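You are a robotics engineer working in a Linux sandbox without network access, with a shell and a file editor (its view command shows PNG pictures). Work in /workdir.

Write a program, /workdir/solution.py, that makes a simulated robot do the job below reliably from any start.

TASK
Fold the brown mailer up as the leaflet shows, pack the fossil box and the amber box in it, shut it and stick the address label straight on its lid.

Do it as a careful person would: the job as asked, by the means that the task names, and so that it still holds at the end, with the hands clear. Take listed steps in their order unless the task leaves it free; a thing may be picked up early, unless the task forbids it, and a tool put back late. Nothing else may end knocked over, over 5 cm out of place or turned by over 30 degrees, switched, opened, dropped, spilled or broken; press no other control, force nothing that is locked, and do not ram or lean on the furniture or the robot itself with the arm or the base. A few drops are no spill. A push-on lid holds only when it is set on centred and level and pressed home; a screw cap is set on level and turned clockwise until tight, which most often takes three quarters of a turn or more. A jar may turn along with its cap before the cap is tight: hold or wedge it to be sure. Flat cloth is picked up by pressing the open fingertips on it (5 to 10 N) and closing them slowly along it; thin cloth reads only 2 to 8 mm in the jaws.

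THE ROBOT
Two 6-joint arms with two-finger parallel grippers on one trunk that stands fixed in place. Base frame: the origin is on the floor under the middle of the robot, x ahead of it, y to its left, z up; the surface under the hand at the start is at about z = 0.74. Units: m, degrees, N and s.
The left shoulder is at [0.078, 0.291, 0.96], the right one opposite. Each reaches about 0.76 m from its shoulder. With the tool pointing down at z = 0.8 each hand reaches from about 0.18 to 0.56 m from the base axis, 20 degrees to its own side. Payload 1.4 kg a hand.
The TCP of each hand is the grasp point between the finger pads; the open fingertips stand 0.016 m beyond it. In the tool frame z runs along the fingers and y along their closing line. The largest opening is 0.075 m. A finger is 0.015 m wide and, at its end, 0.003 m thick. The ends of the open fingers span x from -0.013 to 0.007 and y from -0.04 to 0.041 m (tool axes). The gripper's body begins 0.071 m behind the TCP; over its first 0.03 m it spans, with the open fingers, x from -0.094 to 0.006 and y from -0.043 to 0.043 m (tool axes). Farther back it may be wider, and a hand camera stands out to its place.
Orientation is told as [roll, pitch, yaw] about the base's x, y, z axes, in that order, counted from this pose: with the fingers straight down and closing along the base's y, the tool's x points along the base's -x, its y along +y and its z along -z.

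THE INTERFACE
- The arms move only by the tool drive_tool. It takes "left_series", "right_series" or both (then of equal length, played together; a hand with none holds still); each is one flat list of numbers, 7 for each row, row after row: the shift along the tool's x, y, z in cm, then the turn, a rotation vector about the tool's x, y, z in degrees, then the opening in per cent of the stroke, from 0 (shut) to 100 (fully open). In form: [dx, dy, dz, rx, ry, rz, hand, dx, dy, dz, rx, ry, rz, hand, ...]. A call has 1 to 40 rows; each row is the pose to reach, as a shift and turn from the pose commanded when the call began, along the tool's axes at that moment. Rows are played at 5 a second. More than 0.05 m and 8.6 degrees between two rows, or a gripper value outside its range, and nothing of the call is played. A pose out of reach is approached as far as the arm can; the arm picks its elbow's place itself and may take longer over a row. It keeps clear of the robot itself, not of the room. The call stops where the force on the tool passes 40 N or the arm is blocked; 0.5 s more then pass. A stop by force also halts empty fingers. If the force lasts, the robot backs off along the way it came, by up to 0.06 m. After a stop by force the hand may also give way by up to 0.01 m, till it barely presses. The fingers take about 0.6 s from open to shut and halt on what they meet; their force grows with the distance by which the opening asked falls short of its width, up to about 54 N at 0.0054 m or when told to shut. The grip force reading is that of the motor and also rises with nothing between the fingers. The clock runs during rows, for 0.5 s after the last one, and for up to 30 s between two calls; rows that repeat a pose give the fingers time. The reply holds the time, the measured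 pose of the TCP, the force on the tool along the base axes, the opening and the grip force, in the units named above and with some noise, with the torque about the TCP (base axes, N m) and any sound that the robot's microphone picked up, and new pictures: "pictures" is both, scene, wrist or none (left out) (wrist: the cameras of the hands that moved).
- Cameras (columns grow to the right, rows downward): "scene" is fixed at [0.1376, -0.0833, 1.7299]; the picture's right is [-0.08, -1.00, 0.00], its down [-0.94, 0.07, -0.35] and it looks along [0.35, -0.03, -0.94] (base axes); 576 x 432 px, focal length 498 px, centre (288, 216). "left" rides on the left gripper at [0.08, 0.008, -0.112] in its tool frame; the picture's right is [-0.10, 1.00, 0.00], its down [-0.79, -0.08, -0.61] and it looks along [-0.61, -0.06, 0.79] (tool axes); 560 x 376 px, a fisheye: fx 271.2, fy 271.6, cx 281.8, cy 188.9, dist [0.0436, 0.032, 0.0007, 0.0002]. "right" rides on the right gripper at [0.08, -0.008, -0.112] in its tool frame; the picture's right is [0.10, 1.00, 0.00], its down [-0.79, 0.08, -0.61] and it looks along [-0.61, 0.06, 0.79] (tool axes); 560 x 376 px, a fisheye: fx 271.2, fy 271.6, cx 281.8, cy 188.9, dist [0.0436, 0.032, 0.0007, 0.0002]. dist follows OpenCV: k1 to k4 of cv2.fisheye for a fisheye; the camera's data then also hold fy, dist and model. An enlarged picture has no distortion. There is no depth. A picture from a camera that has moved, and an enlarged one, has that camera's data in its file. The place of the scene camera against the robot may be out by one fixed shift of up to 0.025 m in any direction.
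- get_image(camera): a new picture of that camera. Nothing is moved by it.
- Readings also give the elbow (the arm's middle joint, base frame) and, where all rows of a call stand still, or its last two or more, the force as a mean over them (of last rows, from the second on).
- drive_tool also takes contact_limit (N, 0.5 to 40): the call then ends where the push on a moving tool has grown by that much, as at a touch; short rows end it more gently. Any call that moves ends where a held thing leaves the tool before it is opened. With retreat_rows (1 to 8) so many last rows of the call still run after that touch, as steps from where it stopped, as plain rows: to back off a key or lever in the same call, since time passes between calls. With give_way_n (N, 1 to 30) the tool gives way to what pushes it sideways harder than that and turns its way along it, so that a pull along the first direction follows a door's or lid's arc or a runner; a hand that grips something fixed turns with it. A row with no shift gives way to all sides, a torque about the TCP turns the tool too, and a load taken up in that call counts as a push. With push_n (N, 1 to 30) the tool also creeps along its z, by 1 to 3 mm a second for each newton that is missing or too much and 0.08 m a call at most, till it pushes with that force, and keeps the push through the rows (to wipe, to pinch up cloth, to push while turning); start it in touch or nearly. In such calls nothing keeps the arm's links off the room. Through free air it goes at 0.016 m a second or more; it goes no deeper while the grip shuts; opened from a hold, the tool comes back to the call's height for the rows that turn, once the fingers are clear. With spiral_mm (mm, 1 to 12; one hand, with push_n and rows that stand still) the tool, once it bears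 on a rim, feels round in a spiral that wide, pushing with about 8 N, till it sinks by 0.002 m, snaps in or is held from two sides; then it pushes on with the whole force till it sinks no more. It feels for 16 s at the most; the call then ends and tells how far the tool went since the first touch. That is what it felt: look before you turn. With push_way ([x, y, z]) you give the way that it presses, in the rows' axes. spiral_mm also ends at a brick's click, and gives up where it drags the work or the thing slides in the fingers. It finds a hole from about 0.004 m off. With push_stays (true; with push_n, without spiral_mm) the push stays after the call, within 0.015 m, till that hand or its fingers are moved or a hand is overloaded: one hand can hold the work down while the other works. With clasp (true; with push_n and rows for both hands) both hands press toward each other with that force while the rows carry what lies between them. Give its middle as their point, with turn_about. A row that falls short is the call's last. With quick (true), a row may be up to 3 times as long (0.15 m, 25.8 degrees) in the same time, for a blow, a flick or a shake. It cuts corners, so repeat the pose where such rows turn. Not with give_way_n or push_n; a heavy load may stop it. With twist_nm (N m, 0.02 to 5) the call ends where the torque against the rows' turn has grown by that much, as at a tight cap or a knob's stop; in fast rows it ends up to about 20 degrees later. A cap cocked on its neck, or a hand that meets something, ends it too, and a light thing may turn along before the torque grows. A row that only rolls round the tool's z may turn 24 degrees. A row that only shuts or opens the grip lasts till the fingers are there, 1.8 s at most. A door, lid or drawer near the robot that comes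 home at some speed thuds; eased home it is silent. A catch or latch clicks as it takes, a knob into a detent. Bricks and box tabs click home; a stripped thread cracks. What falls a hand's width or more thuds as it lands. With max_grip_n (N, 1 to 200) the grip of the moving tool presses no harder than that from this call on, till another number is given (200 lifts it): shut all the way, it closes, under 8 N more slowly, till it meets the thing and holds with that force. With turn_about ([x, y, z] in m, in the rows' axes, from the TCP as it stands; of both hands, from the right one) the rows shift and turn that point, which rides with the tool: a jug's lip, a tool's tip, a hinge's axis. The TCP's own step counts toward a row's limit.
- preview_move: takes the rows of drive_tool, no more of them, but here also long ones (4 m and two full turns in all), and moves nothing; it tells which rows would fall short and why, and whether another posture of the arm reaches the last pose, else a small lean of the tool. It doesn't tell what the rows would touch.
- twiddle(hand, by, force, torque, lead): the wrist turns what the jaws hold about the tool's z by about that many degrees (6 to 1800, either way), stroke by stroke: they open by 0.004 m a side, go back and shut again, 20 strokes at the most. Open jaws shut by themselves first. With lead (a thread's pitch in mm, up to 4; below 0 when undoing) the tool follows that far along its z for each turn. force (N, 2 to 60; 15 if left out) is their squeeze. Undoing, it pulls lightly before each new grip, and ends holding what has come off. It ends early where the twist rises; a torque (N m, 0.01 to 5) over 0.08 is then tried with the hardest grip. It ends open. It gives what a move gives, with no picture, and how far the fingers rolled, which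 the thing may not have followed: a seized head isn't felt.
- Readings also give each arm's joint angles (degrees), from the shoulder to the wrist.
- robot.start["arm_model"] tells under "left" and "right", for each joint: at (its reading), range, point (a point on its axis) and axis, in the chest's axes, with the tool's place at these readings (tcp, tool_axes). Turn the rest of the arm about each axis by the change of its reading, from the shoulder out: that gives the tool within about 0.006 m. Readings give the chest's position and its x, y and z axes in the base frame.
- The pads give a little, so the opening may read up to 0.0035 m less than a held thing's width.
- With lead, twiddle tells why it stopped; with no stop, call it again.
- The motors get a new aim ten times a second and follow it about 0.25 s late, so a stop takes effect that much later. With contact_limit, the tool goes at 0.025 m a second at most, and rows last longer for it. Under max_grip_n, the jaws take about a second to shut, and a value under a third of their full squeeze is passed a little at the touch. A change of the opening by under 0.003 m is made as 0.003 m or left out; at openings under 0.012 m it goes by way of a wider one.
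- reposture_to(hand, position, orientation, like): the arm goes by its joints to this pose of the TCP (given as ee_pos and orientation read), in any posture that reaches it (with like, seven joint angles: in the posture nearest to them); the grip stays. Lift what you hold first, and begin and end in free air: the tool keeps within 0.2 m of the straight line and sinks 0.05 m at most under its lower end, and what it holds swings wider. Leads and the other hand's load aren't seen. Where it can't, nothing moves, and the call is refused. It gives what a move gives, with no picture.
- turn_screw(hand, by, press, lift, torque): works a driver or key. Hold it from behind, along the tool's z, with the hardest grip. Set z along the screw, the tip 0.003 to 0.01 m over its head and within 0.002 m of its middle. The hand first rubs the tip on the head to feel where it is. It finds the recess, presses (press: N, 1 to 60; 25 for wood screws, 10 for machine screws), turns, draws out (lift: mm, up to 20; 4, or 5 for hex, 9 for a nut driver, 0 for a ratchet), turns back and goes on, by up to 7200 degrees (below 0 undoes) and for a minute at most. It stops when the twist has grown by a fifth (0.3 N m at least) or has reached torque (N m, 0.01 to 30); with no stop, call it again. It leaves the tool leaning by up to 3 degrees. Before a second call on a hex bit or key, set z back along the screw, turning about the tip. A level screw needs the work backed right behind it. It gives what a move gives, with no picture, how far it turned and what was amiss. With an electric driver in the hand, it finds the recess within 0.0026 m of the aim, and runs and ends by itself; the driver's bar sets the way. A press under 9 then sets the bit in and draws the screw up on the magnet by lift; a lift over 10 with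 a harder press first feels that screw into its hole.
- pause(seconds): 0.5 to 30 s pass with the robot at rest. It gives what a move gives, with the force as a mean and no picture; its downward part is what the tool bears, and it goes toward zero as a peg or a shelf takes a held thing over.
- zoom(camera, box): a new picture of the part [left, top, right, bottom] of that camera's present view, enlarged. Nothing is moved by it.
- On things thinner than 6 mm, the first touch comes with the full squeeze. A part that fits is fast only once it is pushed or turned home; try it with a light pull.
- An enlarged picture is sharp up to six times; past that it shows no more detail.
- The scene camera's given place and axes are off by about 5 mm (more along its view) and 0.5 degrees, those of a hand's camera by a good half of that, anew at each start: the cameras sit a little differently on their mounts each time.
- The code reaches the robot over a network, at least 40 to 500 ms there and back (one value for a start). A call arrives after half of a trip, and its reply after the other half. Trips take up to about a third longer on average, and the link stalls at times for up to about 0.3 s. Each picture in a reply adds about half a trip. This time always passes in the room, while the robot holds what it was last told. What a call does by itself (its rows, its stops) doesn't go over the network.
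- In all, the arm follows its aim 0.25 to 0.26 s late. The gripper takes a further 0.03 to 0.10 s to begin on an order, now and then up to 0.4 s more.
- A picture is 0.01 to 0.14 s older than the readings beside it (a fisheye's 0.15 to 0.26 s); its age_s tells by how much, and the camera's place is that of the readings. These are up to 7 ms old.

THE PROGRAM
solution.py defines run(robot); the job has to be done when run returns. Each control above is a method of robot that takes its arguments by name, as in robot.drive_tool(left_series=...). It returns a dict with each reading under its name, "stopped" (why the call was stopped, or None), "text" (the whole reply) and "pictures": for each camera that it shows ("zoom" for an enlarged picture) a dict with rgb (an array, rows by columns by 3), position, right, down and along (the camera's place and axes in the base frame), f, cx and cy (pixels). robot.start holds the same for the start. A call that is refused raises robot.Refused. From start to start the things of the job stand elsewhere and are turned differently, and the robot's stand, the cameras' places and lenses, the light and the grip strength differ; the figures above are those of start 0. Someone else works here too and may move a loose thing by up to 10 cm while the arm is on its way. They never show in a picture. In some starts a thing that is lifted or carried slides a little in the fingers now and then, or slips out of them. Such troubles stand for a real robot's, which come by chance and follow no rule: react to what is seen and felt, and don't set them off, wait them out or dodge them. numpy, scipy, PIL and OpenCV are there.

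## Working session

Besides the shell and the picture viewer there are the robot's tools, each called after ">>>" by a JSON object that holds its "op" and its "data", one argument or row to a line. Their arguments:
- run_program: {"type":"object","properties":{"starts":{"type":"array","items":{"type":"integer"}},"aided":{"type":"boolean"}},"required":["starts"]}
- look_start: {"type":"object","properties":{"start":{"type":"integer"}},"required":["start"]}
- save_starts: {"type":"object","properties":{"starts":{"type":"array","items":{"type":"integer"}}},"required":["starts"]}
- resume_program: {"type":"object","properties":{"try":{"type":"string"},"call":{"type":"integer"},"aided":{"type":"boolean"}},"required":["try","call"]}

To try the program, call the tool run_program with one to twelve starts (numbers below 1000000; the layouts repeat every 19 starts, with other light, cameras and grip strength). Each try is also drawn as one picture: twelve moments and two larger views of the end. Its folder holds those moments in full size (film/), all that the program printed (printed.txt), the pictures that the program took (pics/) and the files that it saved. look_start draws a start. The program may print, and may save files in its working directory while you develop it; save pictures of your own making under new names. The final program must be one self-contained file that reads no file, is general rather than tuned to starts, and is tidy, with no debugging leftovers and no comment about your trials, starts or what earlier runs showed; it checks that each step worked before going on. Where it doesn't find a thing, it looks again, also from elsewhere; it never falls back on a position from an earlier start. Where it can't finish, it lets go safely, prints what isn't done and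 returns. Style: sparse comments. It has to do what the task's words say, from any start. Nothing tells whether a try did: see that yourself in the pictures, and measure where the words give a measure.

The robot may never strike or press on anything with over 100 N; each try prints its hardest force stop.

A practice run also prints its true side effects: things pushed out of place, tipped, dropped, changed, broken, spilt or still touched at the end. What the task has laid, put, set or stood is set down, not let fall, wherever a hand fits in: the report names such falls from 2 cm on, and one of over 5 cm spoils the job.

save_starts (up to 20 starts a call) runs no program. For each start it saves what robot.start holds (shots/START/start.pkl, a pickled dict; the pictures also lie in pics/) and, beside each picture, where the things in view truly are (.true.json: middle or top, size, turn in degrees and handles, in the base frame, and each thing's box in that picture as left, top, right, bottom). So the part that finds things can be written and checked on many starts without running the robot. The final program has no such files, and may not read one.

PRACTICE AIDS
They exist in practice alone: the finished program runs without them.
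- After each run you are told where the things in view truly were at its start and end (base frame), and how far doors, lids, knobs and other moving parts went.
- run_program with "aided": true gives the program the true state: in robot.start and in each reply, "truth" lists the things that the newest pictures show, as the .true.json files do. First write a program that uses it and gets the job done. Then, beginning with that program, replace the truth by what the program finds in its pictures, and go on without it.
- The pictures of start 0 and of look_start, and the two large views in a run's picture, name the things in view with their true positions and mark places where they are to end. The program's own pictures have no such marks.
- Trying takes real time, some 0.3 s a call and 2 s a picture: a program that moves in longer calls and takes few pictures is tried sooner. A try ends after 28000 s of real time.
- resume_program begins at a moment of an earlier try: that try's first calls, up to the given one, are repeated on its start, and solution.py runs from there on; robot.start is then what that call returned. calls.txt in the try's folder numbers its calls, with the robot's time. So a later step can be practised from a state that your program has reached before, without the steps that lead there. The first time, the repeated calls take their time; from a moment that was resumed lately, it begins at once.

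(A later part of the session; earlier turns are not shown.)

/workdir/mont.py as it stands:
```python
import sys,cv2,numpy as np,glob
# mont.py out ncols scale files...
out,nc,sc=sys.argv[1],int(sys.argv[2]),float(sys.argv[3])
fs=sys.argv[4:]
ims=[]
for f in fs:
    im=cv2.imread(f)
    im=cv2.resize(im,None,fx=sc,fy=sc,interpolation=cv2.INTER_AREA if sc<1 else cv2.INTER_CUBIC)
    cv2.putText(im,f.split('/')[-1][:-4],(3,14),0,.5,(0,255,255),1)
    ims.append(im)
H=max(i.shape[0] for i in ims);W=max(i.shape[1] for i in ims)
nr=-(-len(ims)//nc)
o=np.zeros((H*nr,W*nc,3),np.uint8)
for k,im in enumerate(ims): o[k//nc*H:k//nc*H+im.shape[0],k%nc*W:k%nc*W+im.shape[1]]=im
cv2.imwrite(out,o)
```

View /workdir/runs/105_start2023/film.png

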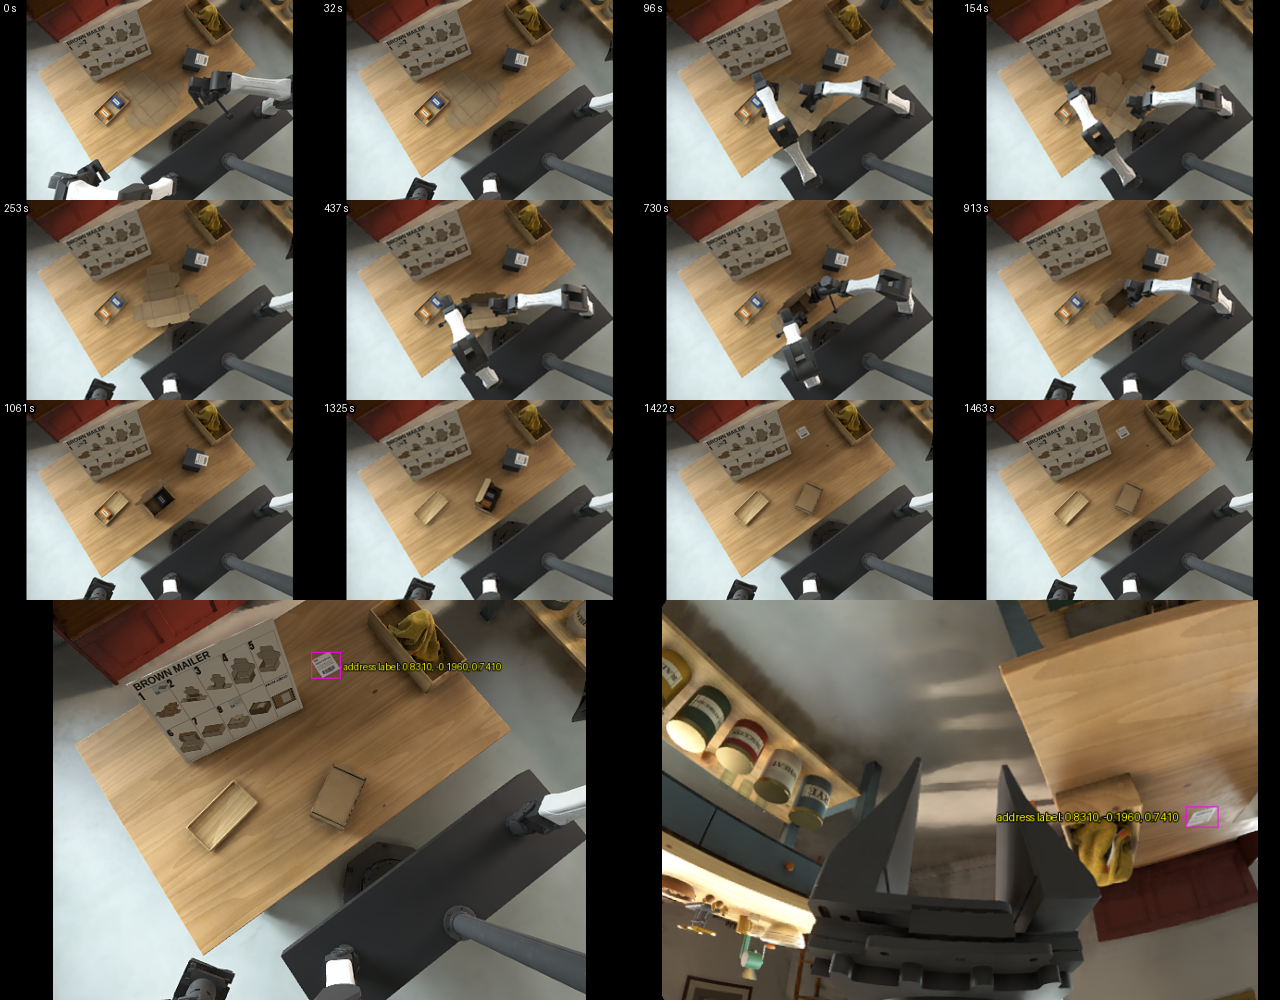

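```bash
cd /workdir && grep -n "^def \|^class " job.py | tail -30; sed -n '/^def label_grip/,$p' job.py | head -5; sed -n '2808,3059p' solution.py
```

```text
375:def on_corner(h,p,tilt,g,side,F=(0,0,0)):
377:def corner(b,lid,tuck,off=0,Y=24,r=35):
380:def lead_in(b,h,last=68):
396:def reopen(b,h):
404:def steady(b,h):
408:def shut(b,h):
422:def lid_is_shut(b):
431:def slope(a): return np.array([-np.cos(rad(a)),0,np.sin(rad(a))])
433:def label_grip(O,tilt,skew): return lambda p,g=0:P(p,Ry(tilt)@Rz(skew)@np.c_[[0,1,0],UP,[1,0,0]],g,-1).moved(O)
434:def pinch_path(O,tilt,skew):
438:def take_label(b):
445:def lay_label(b,tilt=48):
457:def label_on_lid(b):
460:def smooth_label(b,h):
466:def do(step,*hands): return [partial(step,h=h) for h in hands]
467:def crease_steps(h): return do(crease_back,h)+do(crease_front,h)
468:def raise_steps(h): return do(raise_back,h)+do(press_back,h)
469:def handier(b,steps,later=lambda h:[]):
472:def survey_table(b): attempt(b,'finding the mailer',lambda:look_round(b))
473:def crease_walls(b):
477:def stand_back(b):
481:def stand_front(b):
484:def first_side(b): fold_side(b,-next(iter(b.holding)))
485:def second_side(b):
487:def pack_boxes(b): pack(b,AMBER,31 if pack(b,FOSSIL,-28)<0 else -35);find_mailer(b)
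488:def fold_lid(b):
494:def shut_lid(b):
501:def label_lid(b):
508:def give_up(b):
515:def run(robot):
def label_grip(O,tilt,skew): return lambda p,g=0:P(p,Ry(tilt)@Rz(skew)@np.c_[[0,1,0],UP,[1,0,0]],g,-1).moved(O)
def pinch_path(O,tilt,skew):
    w=label_grip(O,tilt,skew);at=lambda a:BAR+25*slope(a)-BITE*slope(tilt)
    peel=[w(BAR+[du,0,dz]+(25-BITE)*slope(tilt)) for du,dz in((1,12),(8,32),(16,56),(5,95))]
    return [w(at(0)+[-16,0,55],60),w(at(0)+[-16,0,-1],60)]+[w(at(tilt*k),60) for k in(0,.33,.67)]+[w(at(tilt),g) for g in range(60,-1,-10)]+peel
# The label

def slope(a):
    return np.array([-np.cos(rad(a)), 0, np.sin(rad(a))])


ADDRESS = frame(p=(3, -20, LID))
BAR = np.array([-12.5, 0, 0])
BITE = 14


def label_grip(O, tilt, skew):
    return lambda p, opening=0: Pose(
        p, rot_y(tilt) @ rot_z(skew) @ np.c_[[0, 1, 0], UP, [1, 0, 0]], opening, -1
    ).moved(O)


def pinch_path(O, tilt, skew):
    grip = label_grip(O, tilt, skew)

    def at(a):
        return BAR + 25 * slope(a) - BITE * slope(tilt)

    peel = [
        grip(BAR + [du, 0, dz] + (25 - BITE) * slope(tilt))
        for du, dz in ((1, 12), (8, 32), (16, 56), (5, 95))
    ]
    return (
        [grip(at(0) + [-16, 0, 55], 60), grip(at(0) + [-16, 0, -1], 60)]
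        + [grip(at(tilt * k), 60) for k in (0, 0.33, 0.67)]
        + [grip(at(tilt), opening) for opening in range(60, -1, -10)] + peel
    )


def take_label(rig):
    """Gets a finger under the label's free end, pinches it and peels it off."""
    find(rig, LABEL)

    def path():
        return pinch_path(inv(rig.mailer) @ rig.place(LABEL), tilt, rig.skew)

    def worth(how):
        return (
            ease(rig, RIGHT, pinch_path(inv(rig.mailer) @ rig.place(LABEL), *how), rig.obstacles[1:2])
            - how[0] * 0.45 - how[1] * 0.5
        )

    tilt, rig.skew = max(product(range(30, 76, 9), (0, 10, 20, 30)), key=worth)
    rig.swing(RIGHT, path()[0], free=1)
    for k in (1, 2):
        sight(rig, RIGHT, LABEL)
        rig.move(RIGHT, path()[k], step=7, free=1)
    rig.look(RIGHT, LABEL)
    rig.move(RIGHT, path()[3:-4], step=4, hold=3, max_grip_n=200)
    rig.move(RIGHT, path()[-4:], step=10)
    rig.carrying.add(RIGHT)


def lay_label(rig, tilt=48):
    """Lays the label down from its far end, holds it there, and draws the finger out from under it."""
    grip = label_grip(ADDRESS, tilt, rig.skew)

    def at(far, middle, z=0):
        return grip(
            [37.5, 0, z] + 25 * slope(tilt * far) + 25 * slope(tilt * middle) + (25 - BITE) * slope(tilt)
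        )

    rig.swing(RIGHT, at(1, 1, 60), free=1)
    if rig.survey(LABEL) > 0.8:
        rig.carrying.clear()
        raise Trouble('the label is still on the feeder')
    if not rig.look(RIGHT):
        find_mailer(rig)
    rig.move(RIGHT, at(1, 1, 12), step=8, free=1)
    rig.look(RIGHT)
    rig.move(
        RIGHT, [at(1, 1), at(0.5, 0.67), at(0, 0.33), at(0, 0), at(0, 0).but(F=-UP * 1.5)], step=4, hold=2
    )
    try:
        press_down(rig, LEFT, 'label', (32, 7, LID), (-48, 18, -32), 7, 0)
    except Trouble:
        rig.aside(LEFT)
    rig.carrying.clear()
    pose = at(0, 0).but(opening=14)
    rig.move(RIGHT, pose, hold=2)
    rig.move(
        RIGHT,
        [pose.but([-12, 0, -3]), pose.but([-28, 0, 0], F=(-3, 0, 0)), pose.but([-40, 0, 25], F=(-3, 0, 0))],
        step=4,
    )
    rig.aside(RIGHT)
    rig.aside(LEFT)


def label_on_lid(rig):
    """Looks for the label on the lid, and notes where it lies."""
    find_mailer(rig)
    score, *p = spot_address(rig.picture('scene'), rig.scene(), rig.mailer @ frame(p=UP * LID))
    rig.places[LABEL] = frame(rig.mailer[:3, :3], [*p, TABLE + LID])
    return score > 0.65


def smooth_label(rig, hand):
    X, Y = np.clip((inv(rig.mailer) @ rig.places[LABEL])[:2, 3], (-20, -45), (20, 45))

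    def at(u, z, F=0):
        return hand_pose(hand, (X + u, hand * Y, LID + z), (0, 20, 0), 40, 0, (0, 0, -F))

    rig.swing(hand, at(25, 50), free=1)
    sight(rig, hand)
    for u in (25, 0, -25):
        rig.move(hand, [at(u, 20), at(u, 8)])
        rig.move(hand, [at(u, 0), at(u, 0, 5)], step=5, hold=2)
        lift_off(rig, hand, 20)
    rig.aside()


# The job

def with_hand(step, *hands):
    return [partial(step, hand=hand) for hand in hands]


def crease_steps(hand):
    return with_hand(crease_back, hand) + with_hand(crease_front, hand)


def raise_steps(hand):
    return with_hand(raise_back, hand) + with_hand(press_back, hand)


def handier(rig, steps, later=lambda hand: []):
    """The hand that has more room for some steps, and needs less moving of the mailer for them."""
    plans = {hand: best_place(rig, steps(hand), steps(hand) + later(hand)) for hand in HAND}
    return max(HAND, key=lambda hand: plans[hand][0] - rig.distance(plans[hand][1]) / 20)


def survey_table(rig):
    attempt(rig, 'finding the mailer', lambda: look_round(rig))


def crease_walls(rig):
    hand = handier(rig, crease_steps, raise_steps)
    make_room(rig, crease_steps(hand), crease_steps(hand) + raise_steps(hand))
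    work(rig, 'creasing the back wall', crease_back, hand, lambda: rig.angles['back'] > 14)
    work(rig, 'creasing the front wall', crease_front, hand, lambda: rig.angles['front'] > 11, 4)
    rig.aside()


def stand_back(rig):
    hand = handier(rig, raise_steps)
    make_room(rig, raise_steps(hand))
    work(rig, 'raising the back wall', raise_back, hand, lambda: rig.angles['back'] > 58)
    work(rig, 'setting the back wall', press_back, hand, lambda: rig.angles['back'] > 72)


def stand_front(rig):
    def both(hand):
        return with_hand(raise_front, hand) + side_steps(-hand)

    hand = handier(rig, lambda hand: with_hand(raise_front, hand), both)
    make_room(rig, with_hand(raise_front, hand), both(hand))
    work(rig, 'raising the front wall', raise_front, hand)


def first_side(rig):
    fold_side(rig, -next(iter(rig.holding)))


def second_side(rig):
    hand = LEFT if 'outerR' in rig.fixed else RIGHT
    let_go(rig, hand)
    work(rig, 'holding the front wall', take_front, -hand)
    fold_side(rig, hand)


def pack_boxes(rig):
    pack(rig, AMBER, 31 if pack(rig, FOSSIL, -28) < 0 else -35)
    find_mailer(rig)


def fold_lid(rig):
    for hand in (RIGHT, LEFT):
        let_go(rig, hand)
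        work(rig, 'holding the front wall', take_front, -hand)
        make_room(rig, with_hand(fold_wing, hand))
        fold_over(rig, f'folding the {HAND[hand]} wing', fold_wing, hand, 'wing', 88, 78)
    make_room(rig, with_hand(bend_tuck, LEFT) + with_hand(shut, LEFT) + [lay_label])
    work(rig, 'bending the tuck flap', bend_tuck, LEFT, lambda: rig.angles['tuck'] > 25)


def shut_lid(rig):
    def step():
        if rig.angles['lid'] < 25:
            settle(rig, with_hand(shut, LEFT), enough=5)
        elif rig.angles['lid'] < 68:
            rig.expect(6, lid=min(rig.angles['lid'], 54), tuck=58)
            rig.survey()
        else:
            rig.expect(12, tuck=90)
            rig.survey()
        free_hands(rig)
        shut(rig, LEFT)

    attempt(rig, 'shutting the lid', step, lambda: lid_is_shut(rig), 4)
    rig.fix(lid=91, tuck=88, wingL=92, wingR=92)


def label_lid(rig):
    def step():
        if not rig.carrying:
            settle(rig, [lay_label], enough=8)
            take_label(rig)
        lay_label(rig)

    attempt(rig, 'sticking the label on', step, lambda: label_on_lid(rig))
    hand = max(HAND, key=lambda hand: comfort_here(rig, with_hand(smooth_label, hand)))
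    attempt(rig, 'pressing the label down', lambda: smooth_label(rig, hand))


STAGES = [
    ('finding the things', survey_table), ('creasing the walls', crease_walls),
    ('standing the back wall up', stand_back), ('standing the front wall up', stand_front),
    ('folding the first side', first_side), ('folding the second side', second_side),
    ('packing the boxes', pack_boxes), ('folding the wings and the tuck flap', fold_lid),
    ('shutting the lid', shut_lid), ('sticking the label on', label_lid)
]


def give_up(rig):
    """Sets down a box that is still held, and takes both hands away."""
    rig.holding.clear()
    if LEFT in rig.carrying:
        with suppress(Trouble):
            pose = rig.put_back.moved(inv(rig.mailer))
            rig.swing(LEFT, [pose.but(UP * 80, opening=0), pose.but(opening=0), pose], hold=3)
    rig.carrying.clear()
    for hand in HAND:
        withdraw(rig, hand)


def run(robot):
    rig = Rig(robot)
    for k, (_, stage) in enumerate(STAGES):
        try:
            stage(rig)
        except (Unfinished, Trouble, robot.Refused, np.linalg.LinAlgError) as reason:
            print(f'Gave up: {reason}.')
            print('Not done:', ', '.join(what for what, _ in STAGES[k:]))
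            give_up(rig)
            return
    print('The mailer is folded, packed, shut and labelled.')
```

```bash
cd /workdir && sed -n '440,475p' runs/105_start2023/calls.txt | tr '\n' ';'; echo; ls runs/105_start2023/pics | grep png | tail -45 | tr '\n' ' '; echo; sed -n '425,466p' job.py
```

```text
440 1314.9 s drive_tool;441 1317.4 s drive_tool;442 1325.2 s drive_tool;443 1325.4 s zoom;444 1333.2 s drive_tool;445 1333.4 s get_image;446 1335.7 s drive_tool;447 1337.0 s drive_tool;448 1339.3 s drive_tool;449 1345.7 s drive_tool;450 1345.9 s get_image;451 1348.4 s drive_tool;452 1352.7 s drive_tool;453 1354.8 s drive_tool;454 1357.9 s drive_tool;455 1361.2 s drive_tool;456 1364.1 s drive_tool;457 1374.9 s pause;458 1378.6 s drive_tool;459 1385.2 s drive_tool;460 1387.7 s drive_tool;461 1394.9 s drive_tool;462 1395.1 s zoom;463 1396.2 s get_image;464 1397.7 s zoom;465 1403.2 s drive_tool;466 1403.4 s get_image;467 1406.1 s drive_tool;468 1406.3 s get_image;469 1407.8 s drive_tool;470 1408.0 s get_image;471 1411.4 s drive_tool;472 1412.8 s reposture_to;473 1413.9 s reposture_to;474 1418.7 s drive_tool;475 1418.9 s zoom;
438_left.png 443_zoom.png 446_right.png 453_right.png 456_zoom.png 461_right.png 465_zoom.png 467_left.png 475_left.png 477_zoom.png 481_zoom.png 482_right.png 485_left.png 491_left.png 493_zoom.png 498_zoom.png 500_right.png 505_left.png 517_zoom.png 519_scene.png 520_zoom.png 522_right.png 524_right.png 526_right.png 531_zoom.png 532_scene.png 533_zoom.png 534_scene.png 535_zoom.png 537_right.png 538_right.png 540_right.png 541_right.png 543_zoom.png 544_scene.png 545_zoom.png 546_scene.png 547_zoom.png 549_right.png 550_right.png 552_right.png 553_right.png 555_zoom.png 556_scene.png 557_zoom.png 
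    if share<.42:
        b.expect(10,lid=15,tuck=74)
        if find_mailer(b)>share+.08:return False
        b.x[:],b.P=kept
    return share>0 and b.ang['lid']>84
'# The label'
def slope(a): return np.array([-np.cos(rad(a)),0,np.sin(rad(a))])
ADDRESS=frame(p=(3,-20,LID));BAR=np.array([-12.5,0,0]);BITE=14
def label_grip(O,tilt,skew): return lambda p,g=0:P(p,Ry(tilt)@Rz(skew)@np.c_[[0,1,0],UP,[1,0,0]],g,-1).moved(O)
def pinch_path(O,tilt,skew):
    w=label_grip(O,tilt,skew);at=lambda a:BAR+25*slope(a)-BITE*slope(tilt)
    peel=[w(BAR+[du,0,dz]+(25-BITE)*slope(tilt)) for du,dz in((1,12),(8,32),(16,56),(5,95))]
    return [w(at(0)+[-16,0,55],60),w(at(0)+[-16,0,-1],60)]+[w(at(tilt*k),60) for k in(0,.33,.67)]+[w(at(tilt),g) for g in range(60,-1,-10)]+peel
def take_label(b):
    """Gets a finger under the label's free end, pinches it and peels it off."""
    find(b,LABEL);path=lambda:pinch_path(inv(b.M)@b.place(LABEL),tilt,b.skew)
    worth=lambda how:ease(b,RIGHT,pinch_path(inv(b.M)@b.place(LABEL),*how),b.obstacles[1:2])-how[0]*.45-how[1]*.5
    tilt,b.skew=max(product(range(30,76,9),(0,10,20,30)),key=worth);b.swing(RIGHT,path()[0],free=1)
    for k in(1,2):sight(b,RIGHT,LABEL);b.move(RIGHT,path()[k],step=7,free=1)
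    b.look(RIGHT,LABEL);b.move(RIGHT,path()[3:-4],step=4,hold=3,max_grip_n=200);b.move(RIGHT,path()[-4:],step=10);b.carrying.add(RIGHT)
def lay_label(b,tilt=48):
    """Lays the label down from its far end, holds it there, and draws the finger out from under it."""
    grip=label_grip(ADDRESS,tilt,b.skew);at=lambda far,middle,z=0:grip([37.5,0,z]+25*slope(tilt*far)+25*slope(tilt*middle)+(25-BITE)*slope(tilt))
    b.swing(RIGHT,at(1,1,60),free=1)
    if b.survey(LABEL)>.8:b.carrying.clear();raise Trouble('the label is still on the feeder')
    if not b.look(RIGHT):find_mailer(b)
    b.move(RIGHT,at(1,1,12),step=8,free=1);b.look(RIGHT)
    b.move(RIGHT,[at(1,1),at(.5,.67),at(0,.33),at(0,0),at(0,0).but(F=-UP*1.5)],step=4,hold=2)
    try:press_down(b,LEFT,'label',(32,7,LID),(-48,18,-32),7,0)
    except Trouble:b.aside(LEFT)
    b.carrying.clear();w=at(0,0).but(g=14);b.move(RIGHT,w,hold=2);b.move(RIGHT,[w.but([-12,0,-3]),w.but([-28,0,0],F=(-3,0,0)),w.but([-40,0,25],F=(-3,0,0))],step=4)
    b.aside(RIGHT);b.aside(LEFT)
def label_on_lid(b):
    """Looks for the label on the lid, and notes where it lies."""
    find_mailer(b);score,*p=spot_address(b.picture('scene'),b.scene(),b.M@frame(p=UP*LID));b.places[LABEL]=frame(b.M[:3,:3],[*p,TABLE+LID]);return score>.65
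def smooth_label(b,h):
    X,Y=np.clip((inv(b.M)@b.places[LABEL])[:2,3],(-20,-45),(20,45));at=lambda u,z,F=0:W(h,(X+u,h*Y,LID+z),(0,20,0),40,0,(0,0,-F))
    b.swing(h,at(25,50),free=1);sight(b,h)
    for u in(25,0,-25):b.move(h,[at(u,20),at(u,8)]);b.move(h,[at(u,0),at(u,0,5)],step=5,hold=2);lift_off(b,h,20)
    b.aside()
'# The job'
def do(step,*hands): return [partial(step,h=h) for h in hands]
```

```bash
cd /workdir && python3 mont.py tmp/a.png 2 1 runs/105_start2023/pics/522_right.png runs/105_start2023/pics/524_right.png runs/105_start2023/pics/526_right.png runs/105_start2023/pics/520_zoom.png; cat runs/105_start2023/pics/526_right.json; cat core.py
```

```text
{"position": [0.3544, -0.2706, 0.8842], "right": [0.278, 0.438, 0.855], "down": [0.1314, -0.8989, 0.4179], "along": [0.9515, -0.0038, -0.3075], "f": 271.2, "cx": 281.8, "cy": 188.9, "fy": 271.6, "dist": [0.0436, 0.032, 0.0007, 0.0002], "model": "fisheye", "age_s": 0.178}'# The robot'
LEFT,RIGHT=1,-1;HAND={LEFT:'left',RIGHT:'right'}
DOWN=np.diag([-1.,1,-1]);JI=[0,1,3,4,5,6]
STIFF=np.array([80,80,80,10,10,10.])
FLEX=rad([.06,.05,.07,.5,.3,.2]);PLAY=rad([-.19,-.05,-.05,0,-.1,-.1]);QMID=np.array([0,.7,1.5,.7,1.57,0])
ARM_SIGMA=np.r_[rad([1.8]*6),rad([.8]*6),FLEX*.7,rad([.3,.25,.25,.4,.35,.35]),[.7]*3,[1.]*3]
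SCENE,CREASES,THING,STATES=slice(3,9),slice(69,85),85,88;ARM={LEFT:9,RIGHT:39}
class Trouble(Exception):
    """A move or a look went wrong."""
class Kin:
    """One arm's kinematics, without its third joint, which stays at zero."""
    def __init__(s,m):
        chest=np.array([0,0,960.])
        s.at=rad(m['at'])[JI]; s.lim=rad(m['range'])[JI]
        s.pt=np.array(m['point'])[JI]*1000+chest; s.ax=unit(np.array(m['axis'])[JI])
        U,_,V=np.linalg.svd(np.array(m['tool_axes']).T); s.T=frame(U@V,np.array(m['tcp'])*1000+chest)
    def fk(s,q):
        R=np.eye(3);t=np.zeros(3);P=[];A=[]
        for pt,ax,Ri in zip(s.pt,s.ax,Rv(s.ax*(q-s.at)[:,None])):
            P.append(R@pt+t);A.append(R@ax);t=t+R@(pt-Ri@pt);R=R@Ri
        return frame(R,t)@s.T,np.array(P),np.array(A)
    def solve(s,T):
        """Joint angles for tool poses, in closed form."""
        T0,pt,ax=s.fk(rad([0,0,90,0,90,0]));centre=np.array([pt[4,0],*pt[5,1:]]);upper,fore=(pt[2:4]-pt[1:3])[:,::2]@[1,1j]
        w=T[...,:3,:3]@app(inv(T0),centre)+T[...,:3,3]-pt[0];heading=np.arctan2(w[...,1],w[...,0])
        x,z=(Rv(-UP*heading.reshape(-1,1)).reshape(T[...,:3,:3].shape)@T[...,:3,k,None] for k in(0,2));x,z=x[...,0],z[...,0]
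        pitch=np.arctan2(-z[...,2],z[...,0]);down=np.stack([-np.sin(pitch),0*pitch,-np.cos(pitch)],-1)
        d=np.hypot(w[...,0],w[...,1])+1j*w[...,2]-(pt[1]-pt[0])[::2]@[1,1j]-(centre[0]-pt[3,0])*np.exp(-1j*pitch)
        bend=np.arccos(np.clip((abs(d)**2-abs(upper)**2-abs(fore)**2)/2/abs(upper*fore),-1,1))
        q2=np.angle(upper/d*(1+abs(fore/upper)*np.exp(-1j*bend)));q3=bend-np.angle(upper/fore)
        return np.stack([heading*ax[0,2],q2,q3+np.pi/2,pitch-q2-q3,np.pi/2+np.arcsin(np.clip(z[...,1],-1,1))*ax[4,2],np.arctan2(dot(np.cross(down,x),z),dot(down,x))[...,0]*ax[5,0]],-1)
    def room(s,q):
        """Roughly how many mm the tool is from a joint's limit or the arm's full stretch."""
        return np.minimum(3*np.degrees(np.minimum(q-s.lim[:,0],s.lim[:,1]-q).min(-1)),510*(.995-np.cos(q[...,2]/2-rad(7))))
    def within(s,q,margin):
        """Keeps angles off the joints' limits, and the arm off its full stretch."""
        q=q+max(rad(28+margin)-q[2],0)*np.array([0,-.5,1,-.5,0,0]);return np.clip(q,s.lim[:,0]+rad(margin),s.lim[:,1]-rad(margin))
    def ik(s,T,q=None):
        q=s.solve(T) if q is None else q.copy()
        for _ in range(15):
            T0,P,A=s.fk(q);J=np.vstack([np.cross(A,T0[:3,3]-P).T,A.T*200])
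            e=np.r_[T[:3,3]-T0[:3,3],rv(T[:3,:3]@T0[:3,:3].T)*200]
            if np.abs(e).max()<.01:break
            d=np.linalg.solve(J.T@J+10*np.eye(6),J.T@e);q=s.within(q+d*min(1,.4/np.abs(d).max()),-4)
        return q,norm(e)<15
    def loads(s,q,p,F):
        """The joint torques of the arm's weight, and of a force at a point."""
        T,P,A=s.fk(q);g=np.zeros(6)
        for m,c,k in((1.2,(P[1]+P[2])/2,2),(1,(P[2]+P[3])/2,3),(.45,P[3]*.3+P[4]*.7,4),(.4,P[5],5),(.7,app(T,[-40,0,-90]),6)):
            g[:k]-=np.cross(A[:k],c-P[:k])[:,2]*m*.0098
        return g,np.cross(A,p-P)@F/1000
def tipoff(g,side): return np.array([-2,side*g/2,16.])
class P:
    """A fingertip's place (side 0: between both), the tool's rotation, the opening and the force."""
    def __init__(s,p,R,g=0,side=0,F=(0,0,0)): s.p=np.array(p,float);s.R=R;s.g=g;s.side=side;s.F=np.array(F,float)
    def T(s): return frame(s.R,s.p-s.R@tipoff(s.g,s.side))
    def moved(s,M): return P(app(M,s.p),M[:3,:3]@s.R,s.g,s.side,M[:3,:3]@s.F)
    def on(s,side): return s.but(p=app(s.T(),tipoff(s.g,side)),side=side)
    def at(s,T): return s.but(p=app(T,tipoff(s.g,s.side)),R=T[:3,:3])
    def to(s,o,t): return P(s.p+(o.p-s.p)*t,s.R@Rv(rv(s.R.T@o.R)*t),s.g+(o.g-s.g)*t,o.side,s.F+(o.F-s.F)*t)
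    def but(s,d=0,**k): return P(**{**vars(s),'p':s.p+d,**k})
    def slack(s): return s.but(F=(0,0,0))
def W(h,p,o,g=0,side=0,F=(0,0,0)):
    """A pose of the left hand with o = yaw, pitch and roll, mirrored for the right one."""
    m=np.array([1,h,1]);return P(m*p,Rz(h*o[0])@Rx(h*o[2])@Ry(-o[1])@DOWN,g,h*side,m*F)
def screws(A,Pt,C): return np.vstack([(np.cross(A,C[:3,3]-Pt)@C[:3,:3]).T,(A@C[:3,:3]).T*200])
def shifts(A,C): return np.vstack([(A@C[:3,:3]).T,np.zeros((3,len(A)))])
class Arm:
    """One soft arm: where its tool truly is, and what to command for a wanted pose and force."""
    def __init__(s,h,start,x):
        s.name=HAND[h];s.K=Kin(start['arm_model'][s.name]);s.x=x;s.dir=np.zeros(6);s.tau=np.zeros(6);s.read(start)
        s.goal=P([0,0,0],DOWN,min(s.w,75));s.cmd=s.Tr;s.here();s.lag=np.tile(rad([.28,.85,.65,.55,.45,.45]),(2,1))
        s.mount=inv(s.Tr)@Cam(start['pictures'][s.name]).T;s.mount[:3,3]=80,8*h,-112
    def read(s,r):
        s.Tr=frame(Rot.from_euler('xyz',r[s.name+'_orientation'],degrees=True).as_matrix()@DOWN,np.array(r[s.name+'_ee_pos'])*1000)
        s.w=r[s.name+'_gripper_width']*1000;s.q=s.K.ik(s.Tr,rad(r[s.name+'_joint angles'])[JI])[0]
    def slip(s,q):
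        """True minus read joint angles, their derivative by the calibration, and the force's torques."""
        g,t=s.K.loads(q,s.goal.p,s.goal.F);B=np.hstack([np.diag(v) for v in(np.ones(6),q-QMID,g-t,np.ones(6))])
        return B@s.x[:24]+FLEX*(g-t)+PLAY*s.dir,B,t
    def pose(s): return s.K.fk(s.q+s.slip(s.q)[0])
    def here(s): s.qt=s.q+s.slip(s.q)[0];s.goal=s.goal.at(s.pose()[0])
    def force(s):
        T,Pt,A=s.pose();p=s.goal.at(T).p;J=np.cross(A,p-Pt)
        return s.goal.F+np.linalg.solve(J.T@(J/STIFF[:,None])/1000,s.goal.p-p)
    def camera(s):
        """The hand camera's pose, and its derivative by the calibration."""
        T,Pt,A=s.pose();tip=frame(p=[0,0,16]);C=T@tip@twist(s.x[24:])@inv(tip)@s.mount;R=T[:3,:3]
        return C,np.c_[screws(A,Pt,C)@s.slip(s.q)[1],shifts(R.T,C),screws(R.T,app(T,[0,0,16]),C)/200]
    def aim(s,w):
        """The pose to command, and the wanted pose with no more force than the arm can strain for."""
        q,ok=s.K.ik(w.T(),s.qt);s.goal=w;t=s.slip(q)[2];strain=norm(s.K.fk(q+t/STIFF)[0][:3,3]-w.T()[:3,3])
        if not ok:raise Trouble(f'{w.p.round()} is out of reach for the {s.name} arm')
        if strain>111:return s.aim(w.but(F=w.F*108/strain))
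        s.dir=np.clip(s.dir+(q-s.qt+.15*(t-s.tau)/STIFF)/rad(.1),-1,1);s.qt=q;s.tau=t
        d,_,t=s.slip(q-s.slip(q)[0]);s.qd=q-d
        return s.K.fk(s.K.within(s.qd+s.dir*np.where(s.dir>0,*s.lag)+t/STIFF,.5))[0],w
def named(h,**ang): return {(k if k in PANELS else k+'LR'[h<0]):a for k,a in ang.items()}
def listed(path): return path if isinstance(path,list) else[path]
def shortened(last,rows):
    """Splits the rows that step farther than the robot allows."""
    out={h:[] for h in rows}
    for row in zip(*rows.values()):
        steps=[inv(last[h])@T for h,(T,_) in zip(rows,row)];n=int(max(max(norm(D[:3,3])/48,norm(rv(D[:3,:3]))/rad(8.3)) for D in steps))+1
        for h,D,(T,w) in zip(rows,steps,row):out[h]+=[(last[h]@frame(Rv(rv(D[:3,:3])*t),D[:3,3]*t),w) for t in np.arange(1,n+1)/n];last[h]=T
    return out
def numbers(start,rows):
    """Rows in the form that drive_tool takes."""
    steps=[(inv(start)@T,w.g) for T,w in rows]
    return [float(v) for D,g in steps for v in(*D[:3,3]/10,*np.degrees(rv(D[:3,:3])),np.clip(g/.75,0,100))]
def row_count(v,w,step):
    """How many rows it takes from one pose to the next."""
    turn=np.degrees(norm(rv(v.R.T@w.R)));shift=norm(w.T()[:3,3]-v.T()[:3,3])
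    return int(np.ceil(max(1,norm(w.p-v.p)/step,turn/5.5,norm(w.F-v.F)/2.5,shift/32)))
class Rig:
    """The robot, with one Kalman filter for the mailer, a thing in view and the cameras' and arms' errors."""
    def __init__(s,robot):
        s.r=robot;s.x=np.zeros(STATES);s.P=np.diag(np.r_[1,1,1,[14]*3,[1.7]*3,ARM_SIGMA,ARM_SIGMA,[.3]*16,1,1,1]**2)
        s.A={h:Arm(h,robot.start,s.x[k:k+30]) for h,k in ARM.items()};s.eye=Cam(robot.start['pictures']['scene'])
        s.fixed=set();s.holding={};s.carrying=set();s.clicks=0;s.obstacles=[];s.put_back=None;s.edge=0;s.foot=TABLE;s.places={};s.reserved=[];s.skew=0
        s.parked={h:parking(h,a.K,s.eye.T[:3,3]) for h,a in s.A.items()}
    @property
    def M(s): return frame(Rv(UP*s.x[2]),[*s.x[:2],TABLE])
    @property
    def ang(s): return dict(zip(HINGES,s.x[CREASES]))
    def angle(s,h,name): return s.ang[name if name in PANELS else name+'LR'[h<0]]
    def place(s,thing): return frame(Rv(UP*s.x[THING+2]),[*s.x[THING:THING+2],s.foot]) if thing else s.M
    def scene(s): return s.eye.T@twist(s.x[SCENE])
    def now(s,h): return s.A[h].goal.moved(inv(s.M))
    def tip(s,h): a=s.A[h];return app(inv(s.M)@a.pose()[0],tipoff(a.w,a.goal.side))
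    def error(s,h): return s.tip(h)-s.now(h).p
    def force(s,h): return s.M[:3,:3].T@s.A[h].force()
    def wait(s,seconds): s.r.pause(seconds=seconds)
    def assume(s,k,values,sd):
        k=k+np.arange(len(values));s.x[k]=values;s.P[k]=0;s.P[:,k]=0;s.P[k,k]=np.square(sd)
    def expect(s,sd,h=LEFT,**ang):
        for name,a in named(h,**ang).items():s.assume(CREASES.start+HINGES.index(name),[a],sd)
    def fix(s,h=LEFT,**ang): s.expect(.05,h,**ang);s.fixed=s.fixed|set(named(h,**ang))
    def expect_thing(s,x,y,yaw,foot): s.assume(THING,[x,y,yaw],[6,6,.1]);s.foot=foot
    def distance(s,places): return norm((places-s.x[:3])*[1,1,120],axis=-1)
    def doubt(s,mm): s.P[:3,:3]+=np.diag([mm,mm,mm/100])**2
    def fit(s,cam,C,Jc,loose,thing):
        """Updates the filter from a picture of the mailer or a thing; returns the share of outline found."""
        O=s.place(thing);k=THING if thing else 0;n=7 if thing else 22;J=np.zeros((n,STATES));y0=np.zeros(n);extra=np.r_[[25.]*6,np.zeros(n-6)]
        J[:6]=Jc;J[:6,k:k+2]=shifts(np.eye(3)[:2],C);J[:6,k+2:k+3]=screws(UP[None],O[:3,3],C)
        if not thing:
            free=np.array([name not in s.fixed for name in HINGES]);J[6:,CREASES]=np.eye(16);y0[6:]=s.x[CREASES];extra[6:]=2*free-.2;s.P[CREASES,CREASES]+=np.diag(free*.3)
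        spread=lambda:J@s.P@J.T+np.eye(n)*.25;S=spread()+np.diag(extra)
        y,H,hits,share=fit_thing(cam,inv(C)@O,y0,S,thing) if thing else fit_mailer(cam,inv(C)@O,y0,S)
        if hits<15 or share<.27:return 0
        pull=(H+inv(S))@(y-y0)
        for i in range(8):
            S=spread();dy=np.linalg.solve(H+inv(S),pull)
            if dy[:6]@inv(S[:6,:6])@dy[:6]<9:break
            s.P+=np.diag(loose**2)*1.6**i
        S=spread();dy=np.linalg.solve(H+inv(S),pull);G=s.P@J.T@inv(S);s.x+=G@dy;s.P-=G@(S-inv(H+inv(S)))@G.T;s.P=(s.P+s.P.T)/2
        return share
    def picture(s,camera): return Cam(s.r.get_image(camera=camera)['pictures'][camera])
    def look(s,h,thing=None):
        k=ARM[h];C,Ja=s.A[h].camera();J=np.zeros((6,STATES));J[:,k:k+30]=-Ja;loose=np.zeros(STATES);loose[k:k+30]=ARM_SIGMA*np.repeat([.05,.1,.2,.7,.3],6)
        return s.fit(s.picture(HAND[h]),C,J,loose,thing)
    def survey(s,thing=None):
        """Measures the mailer or a thing in an enlarged scene picture."""
        half=np.array([4,3])*(16.25 if thing else 32.5);middle=app(inv(s.scene())@s.place(thing),(0,0,0) if thing else(40,0,30))
        u=np.clip(s.eye.px(middle),half,s.eye.rgb.shape[1::-1]-half);cam=Cam(s.r.zoom(camera='scene',box=np.r_[u-half,u+half].tolist())['pictures']['zoom'])
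        C=s.scene()@inv(s.eye.T)@cam.T;J=np.zeros((6,STATES));loose=np.zeros(STATES);k=THING if thing else 0;loose[k:k+3]=1.5,1.5,rad(.7);axes=s.eye.T[:3,:3].T
        J[:,SCENE]=-np.hstack([shifts(axes,C),screws(axes,s.eye.T[:3,3],C)/200]);return s.fit(cam,C,J,loose,thing)
    def check_mount(s,h):
        """Corrects the hand camera's place by where it sees the fingers."""
        a=s.A[h];place,error,score=camera_place(Cam(s.r.zoom(camera=a.name,box=[175,70,390,285])['pictures']['zoom']),a.mount,a.w)
        if error<1.5 and score>.25:a.mount[:3,3]=place
    def anchor(s,h):
        """Makes the commanded pose a known one again."""
        a=s.A[h];a.cmd=a.Tr;orientation=Rot.from_matrix(a.Tr[:3,:3]@DOWN).as_euler('xyz',degrees=True)
        with suppress(s.r.Refused):a.read(s.r.reposture_to(hand=a.name,position=(a.Tr[:3,3]/1000).tolist(),orientation=orientation.tolist(),like=np.degrees(np.insert(a.q,2,0)).tolist()))
    def play(s,rows,**options):
        """Drives rows of (commanded pose, wanted pose) for each hand, and goes on after harmless stops."""
        stops=0
        while all(rows.values()):
            rows=shortened({h:s.A[h].cmd for h in rows},rows)
            series={HAND[h]+'_series':numbers(s.A[h].cmd,R[:40]) for h,R in rows.items()}
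            reply=s.r.drive_tool(**series,**options);text=reply['text'];s.clicks+=''.join(re.findall('heard:.*',text)).count('click')
            stop=re.search(r'stopped in row (\d+) \((\w+) hand',text);by_holder=bool(stop) and stop[2]+'_series' not in series
            harmless=bool(stop) and stops<4 and(by_holder or 'left the tool' in text);n=int(stop[1]) if harmless else 40
            for a in s.A.values():a.read(reply)
            for h,R in rows.items():s.A[h].cmd,s.A[h].goal=R[:n][-1];rows[h]=R[n-harmless:]
            if reply['stopped'] or 'out of reach' in text:
                held={h:s.now(h) for h in s.holding if h not in rows};stops+=1
                for h,a in s.A.items():s.anchor(h);a.goal=a.goal.slack();a.here()
                for h,w in held.items():s.bear(h,w.but(F=w.F*(1-.12*by_holder)),s.holding[h])
                if not harmless:raise Trouble(reply['stopped'] or 'a hand could not get to its pose')
    def go(s,paths,step=30,hold=0,free=0,**options):
        """Moves hands through poses in the mailer's frame; free: they end in the air, showing their lag."""
        paths={h:[w.moved(s.M) for w in listed(path)] for h,path in paths.items()};legs=list(zip(*paths.values()));rows={h:[] for h in paths}
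        for k,leg in enumerate(legs):
            pairs=[((rows[h][-1] if k else s.A[h].goal).on(w.side),w) for h,w in zip(paths,leg)]
            n=max(row_count(v,w,step) for v,w in pairs)
            last=k==len(legs)-1;times=np.r_[1:n,[n-.35,n-.1] if last and step>10 else[],[n]*(1+hold*last)]/n
            for h,(v,w) in zip(paths,pairs):rows[h]+=[v.to(w,t) for t in times]
        for h in paths:
            a=s.A[h];k=ARM[h]+18+np.arange(6);keep=np.exp(-norm(a.K.solve(rows[h][-1].T())-a.qt)/.6)
            s.x[k]*=keep;s.P[k]*=keep;s.P[:,k]*=keep;s.P[k,k]+=ARM_SIGMA[18:24]**2*(1-keep**2)
        try:
            plans={h:copy(s.A[h]) for h in paths};rows={h:[plans[h].aim(w) for w in R] for h,R in rows.items()}
            s.play(rows,**options)
            for h,plan in plans.items():a=s.A[h];a.dir,a.qt,a.qd,a.tau=plan.dir,plan.qt,plan.qd,plan.tau
        except(Trouble,s.r.Refused) as error:
            for h in paths:s.holding.pop(h,None);s.A[h].qt=s.A[h].K.solve(s.A[h].goal.T())
            raise Trouble(str(error)) from None
        for h in paths:
            a=s.A[h]
            if free and norm(s.error(h))>17:raise Trouble(f'something is in the way of the {a.name} hand')
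            behind=np.array([a.dir==1,a.dir==-1])*(a.qd-a.q)*a.dir;a.lag=np.clip(a.lag+behind*free,rad(-.2),rad(1.2))
    def move(s,h,path,**options): s.go({h:path},**options)
    def bear(s,h,w,where,**options):
        """Lets a hand hold the mailer down, with less force if the robot stops at that much."""
        try:s.move(h,w,**options)
        except Trouble:s.move(h,w.but(F=w.F*.8),**options)
        s.holding[h]=where
    def arc(s,h,path):
        """Leads up to a path from above, along a line that is straight in the joints."""
        K=s.A[h].K;path=listed(path);start=s.now(h).slack().but(UP*4);up,over=(w.but(UP*max(130-w.p[2],5)) for w in(start,path[0]))
        joints=lambda w,margin:K.within(K.ik(w.moved(s.M).T())[0],margin);pose=lambda w,q:w.at(inv(s.M)@K.fk(q)[0]);s.holding.pop(h,None)
        q0,q1=joints(up,6),joints(over,6);return [pose(start,joints(start,-3))]+[pose(over if t else up,q0+(q1-q0)*t) for t in np.arange(7)/6]+path
    def swing(s,h,path,**options): s.go({h:s.arc(h,path)},**options)
    def aside(s,*hands):
        out={h:s.parked[h].moved(inv(s.M)).but(g=0 if h in s.carrying else 40) for h in hands or HAND}
        paths={h:s.arc(h,w) for h,w in out.items() if norm(s.now(h).p-w.p)>20}
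        if paths:s.go(paths)
        for h in paths:
            if norm(s.tip(h)-out[h].p)>16:s.anchor(h)
    def insist(s,h,least=0):
        """Adds the level force that the fingertip lacks to get to its place."""
        w=s.now(h);ahead=unit(w.F*[1,1,0]);more=(s.force(h)-w.F)*[1,1,0];more+=ahead*max(least-more@ahead,0)
        s.move(h,w.but(F=w.F+more*2.5/max(norm(more),2.5)),hold=2)
    def check_pinch(s,h,least=1,most=6):
        if not least<s.A[h].w<most:raise Trouble(f'the fingers hold {s.A[h].w:.1f} mm')
class Rehearsal(Rig):
    """Notes the poses that steps would go through, and moves nothing."""
    def __init__(s,b):
        vars(s).update(vars(b),x=b.x.copy(),P=b.P.copy(),A={h:copy(a) for h,a in b.A.items()},holding=dict(b.holding),carrying=set())
        s.poses={h:[b.now(h)]*(h in b.holding) for h in HAND}
    def go(s,paths,**options):
        for h,path in paths.items():s.poses[h]+=listed(path);s.A[h].goal=s.poses[h][-1].moved(s.M)
    def arc(s,h,path): s.holding.pop(h,None);return path
    def tip(s,h): return s.now(h).p
    def force(s,h): return s.now(h).F
    def look(s,*_): return 1
    def survey(s,*_): return 0
    wait=aside=check_pinch=insist=survey
'# Room to move'
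def ring(x,y,z): return densify([(*p,z) for p in((x[0],y[0]),(x[1],y[0]),(x[1],y[1]),(x[0],y[1]),(x[0],y[0]))],22)
HULL=np.vstack([ring((-94,6),(-43,43),z) for z in(-55,-101)]+[ring((-80,-8),(-36,36),z) for z in(-135,-170)]+[ring((72,98),(-22,22),z) for z in(-100,-128)]+[[(x,y,z) for x,z in((-95,-40),(-60,-28),(4,-25)) for y in(-25,25)]])
def block(O,x,y,z): return inv(O@frame(p=np.mean([x,y,z],1))),np.ptp([x,y,z],axis=1)/2
TRUNK=[block(np.eye(4),(-300,175),(-600,600),(0,860))]+[block(np.eye(4),(-300,190),(h*200,h*400),(0,930)) for h in HAND]
OPEN_MAILER=[block(np.eye(4),*size) for size in(((-56,56),(-88,88),(0,64)),((44,66),(-123,123),(0,145)),((40,70),(-76,76),(0,218)))]
def parking(h,K,eye):
    """A pose to wait in, in which the arm hides little of the table from the scene camera."""
    rays=unit(np.array(list(product(range(260,600,30),range(-420,421,40),(TABLE,TABLE+80))))-eye)
    def hidden(w):
        limbs=densify(K.fk(K.solve(w.T()))[1][1:],30);body=np.vstack([limbs,app(w.T(),HULL)])-eye
        radius=np.r_[[55]*len(limbs),[20]*len(HULL)];along=np.maximum(rays@body.T,0);return((body**2).sum(1)-along**2<radius**2).any(1).mean()
    poses=[W(h,p,(yaw,pitch,0)) for p,yaw,pitch in(((200,560,950),30,15),((30,570,950),60,15),((390,410,1080),20,45),((400,290,1080),0,45))]
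    return min(poses,key=lambda w:hidden(w)+.04*poses.index(w))
def gap(points,blocks):
    """The least distance of some points from any of these blocks, below 0 inside."""
    points=np.moveaxis(points,-1,0).astype('f4',order='C');least=np.inf
    for O,half in blocks:
        x,y,z=(abs(np.tensordot(row[:3],points,1)+row[3])-size for row,size in zip(O[:3].astype('f4'),half.astype('f4')))
        least=np.minimum(least,np.maximum(np.maximum(x,y),z).min(-1))
    return least
def ease(b,h,path,blocks=()):
    """The least of a hand's clearance and its joints' room in these poses, 36 mm at most."""
    K=b.A[h].K;T=np.array([w.moved(b.M).T() for w in path]);points=np.vstack([app(t,HULL) for t in T])
    return min(K.room(K.solve(T)).min(),gap(points,[*TRUNK,*blocks]),points[:,2].min()-TABLE,36)
def frames(places): return np.array([frame(Rv(UP*yaw),[x,y,TABLE]) for x,y,yaw in places])
def carried(points,M): return points@M[:,:3,:3].transpose(0,2,1)+M[:,None,:3,3]
def thinned(cloud): return cloud[np.unique(np.round(cloud/12),axis=0,return_index=True)[1]]
def rim(b): return np.vstack([app(T,densify([(*p,0) for p in PANELS[n][3]],20)) for n,T in fold(b.ang).items()])
def comfort(b,steps,places):
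    """The ease of some steps at each of these places of the mailer, counting what stands around it."""
    trial=Rehearsal(b)
    for step in steps:step(trial)
    M=frames(places);cloud=[rim(b)*[1,.95,1]];worst=np.minimum(places[:,0]-b.edge-70,36)
    for h,poses in trial.poses.items():
        if poses:K=b.A[h].K;worst=np.minimum(worst,K.room(K.solve(M[:,None]@np.array([w.T() for w in poses]))).min(1))
        cloud+=[app(w.T(),HULL) for w in poses]+[[w.on(side).p for side in HAND] for w in poses]
    cloud=thinned(np.vstack(cloud));cloud=cloud[(cloud[:,2]<210)&(norm(cloud[:,:2],axis=1)>110)]
    for i in filter(len,np.array_split(np.flatnonzero(worst>-20),20)):
        gaps=[worst[i],gap(carried(cloud,M[i]),b.obstacles)+12,gap(carried(cloud[cloud[:,2]>20],M[i]),TRUNK)]
        if b.reserved:gaps.append(gap(carried(thinned(np.vstack(b.reserved)),inv(M[i])),OPEN_MAILER))
        worst[i]=np.min(gaps,0)
    return np.maximum(worst,-30)
def route(b,goal):
    """Frames from the mailer's place to a goal, on a line that is bowed to keep it off its neighbours."""
    t=np.linspace(0,1,7)[:,None];outline=rim(b);way=lambda bow:frames(b.x[:3]+(goal-b.x[:3])*t+np.sin(np.pi*t)*bow*[1,1,1/120])
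    bows=np.array(list(product((0,-20,20),(0,-15,15,-30,30),(0,-15,15))))*min(b.distance(goal)/100,1)
    worth=lambda bow:min(gap(carried(outline,way(bow)[1:-1]),b.obstacles).min(),6)-norm(bow)/10;return way(max(bows,key=worth))
def best_place(b,steps,later=()):
    """The worth of the best place of the mailer for some steps, and that place."""
    grid=np.stack(np.meshgrid(range(258,472,12),range(-140,161,20),rad(range(-42,43,6)),indexing='ij'),-1);places=grid.reshape(-1,3)
    worth=np.minimum(comfort(b,steps,places),27);around=uniform_filter(worth.reshape(grid.shape[:3]),3,mode='constant').ravel()
    worth=(worth+np.minimum(around,worth))/2-b.distance(places)/50;top=np.argsort(-worth)[:150]
    if later:worth[top]+=.4*np.minimum(comfort(b,later,places[top]),24)
    k=top[worth[top].argmax()];return worth[k],places[k]
```

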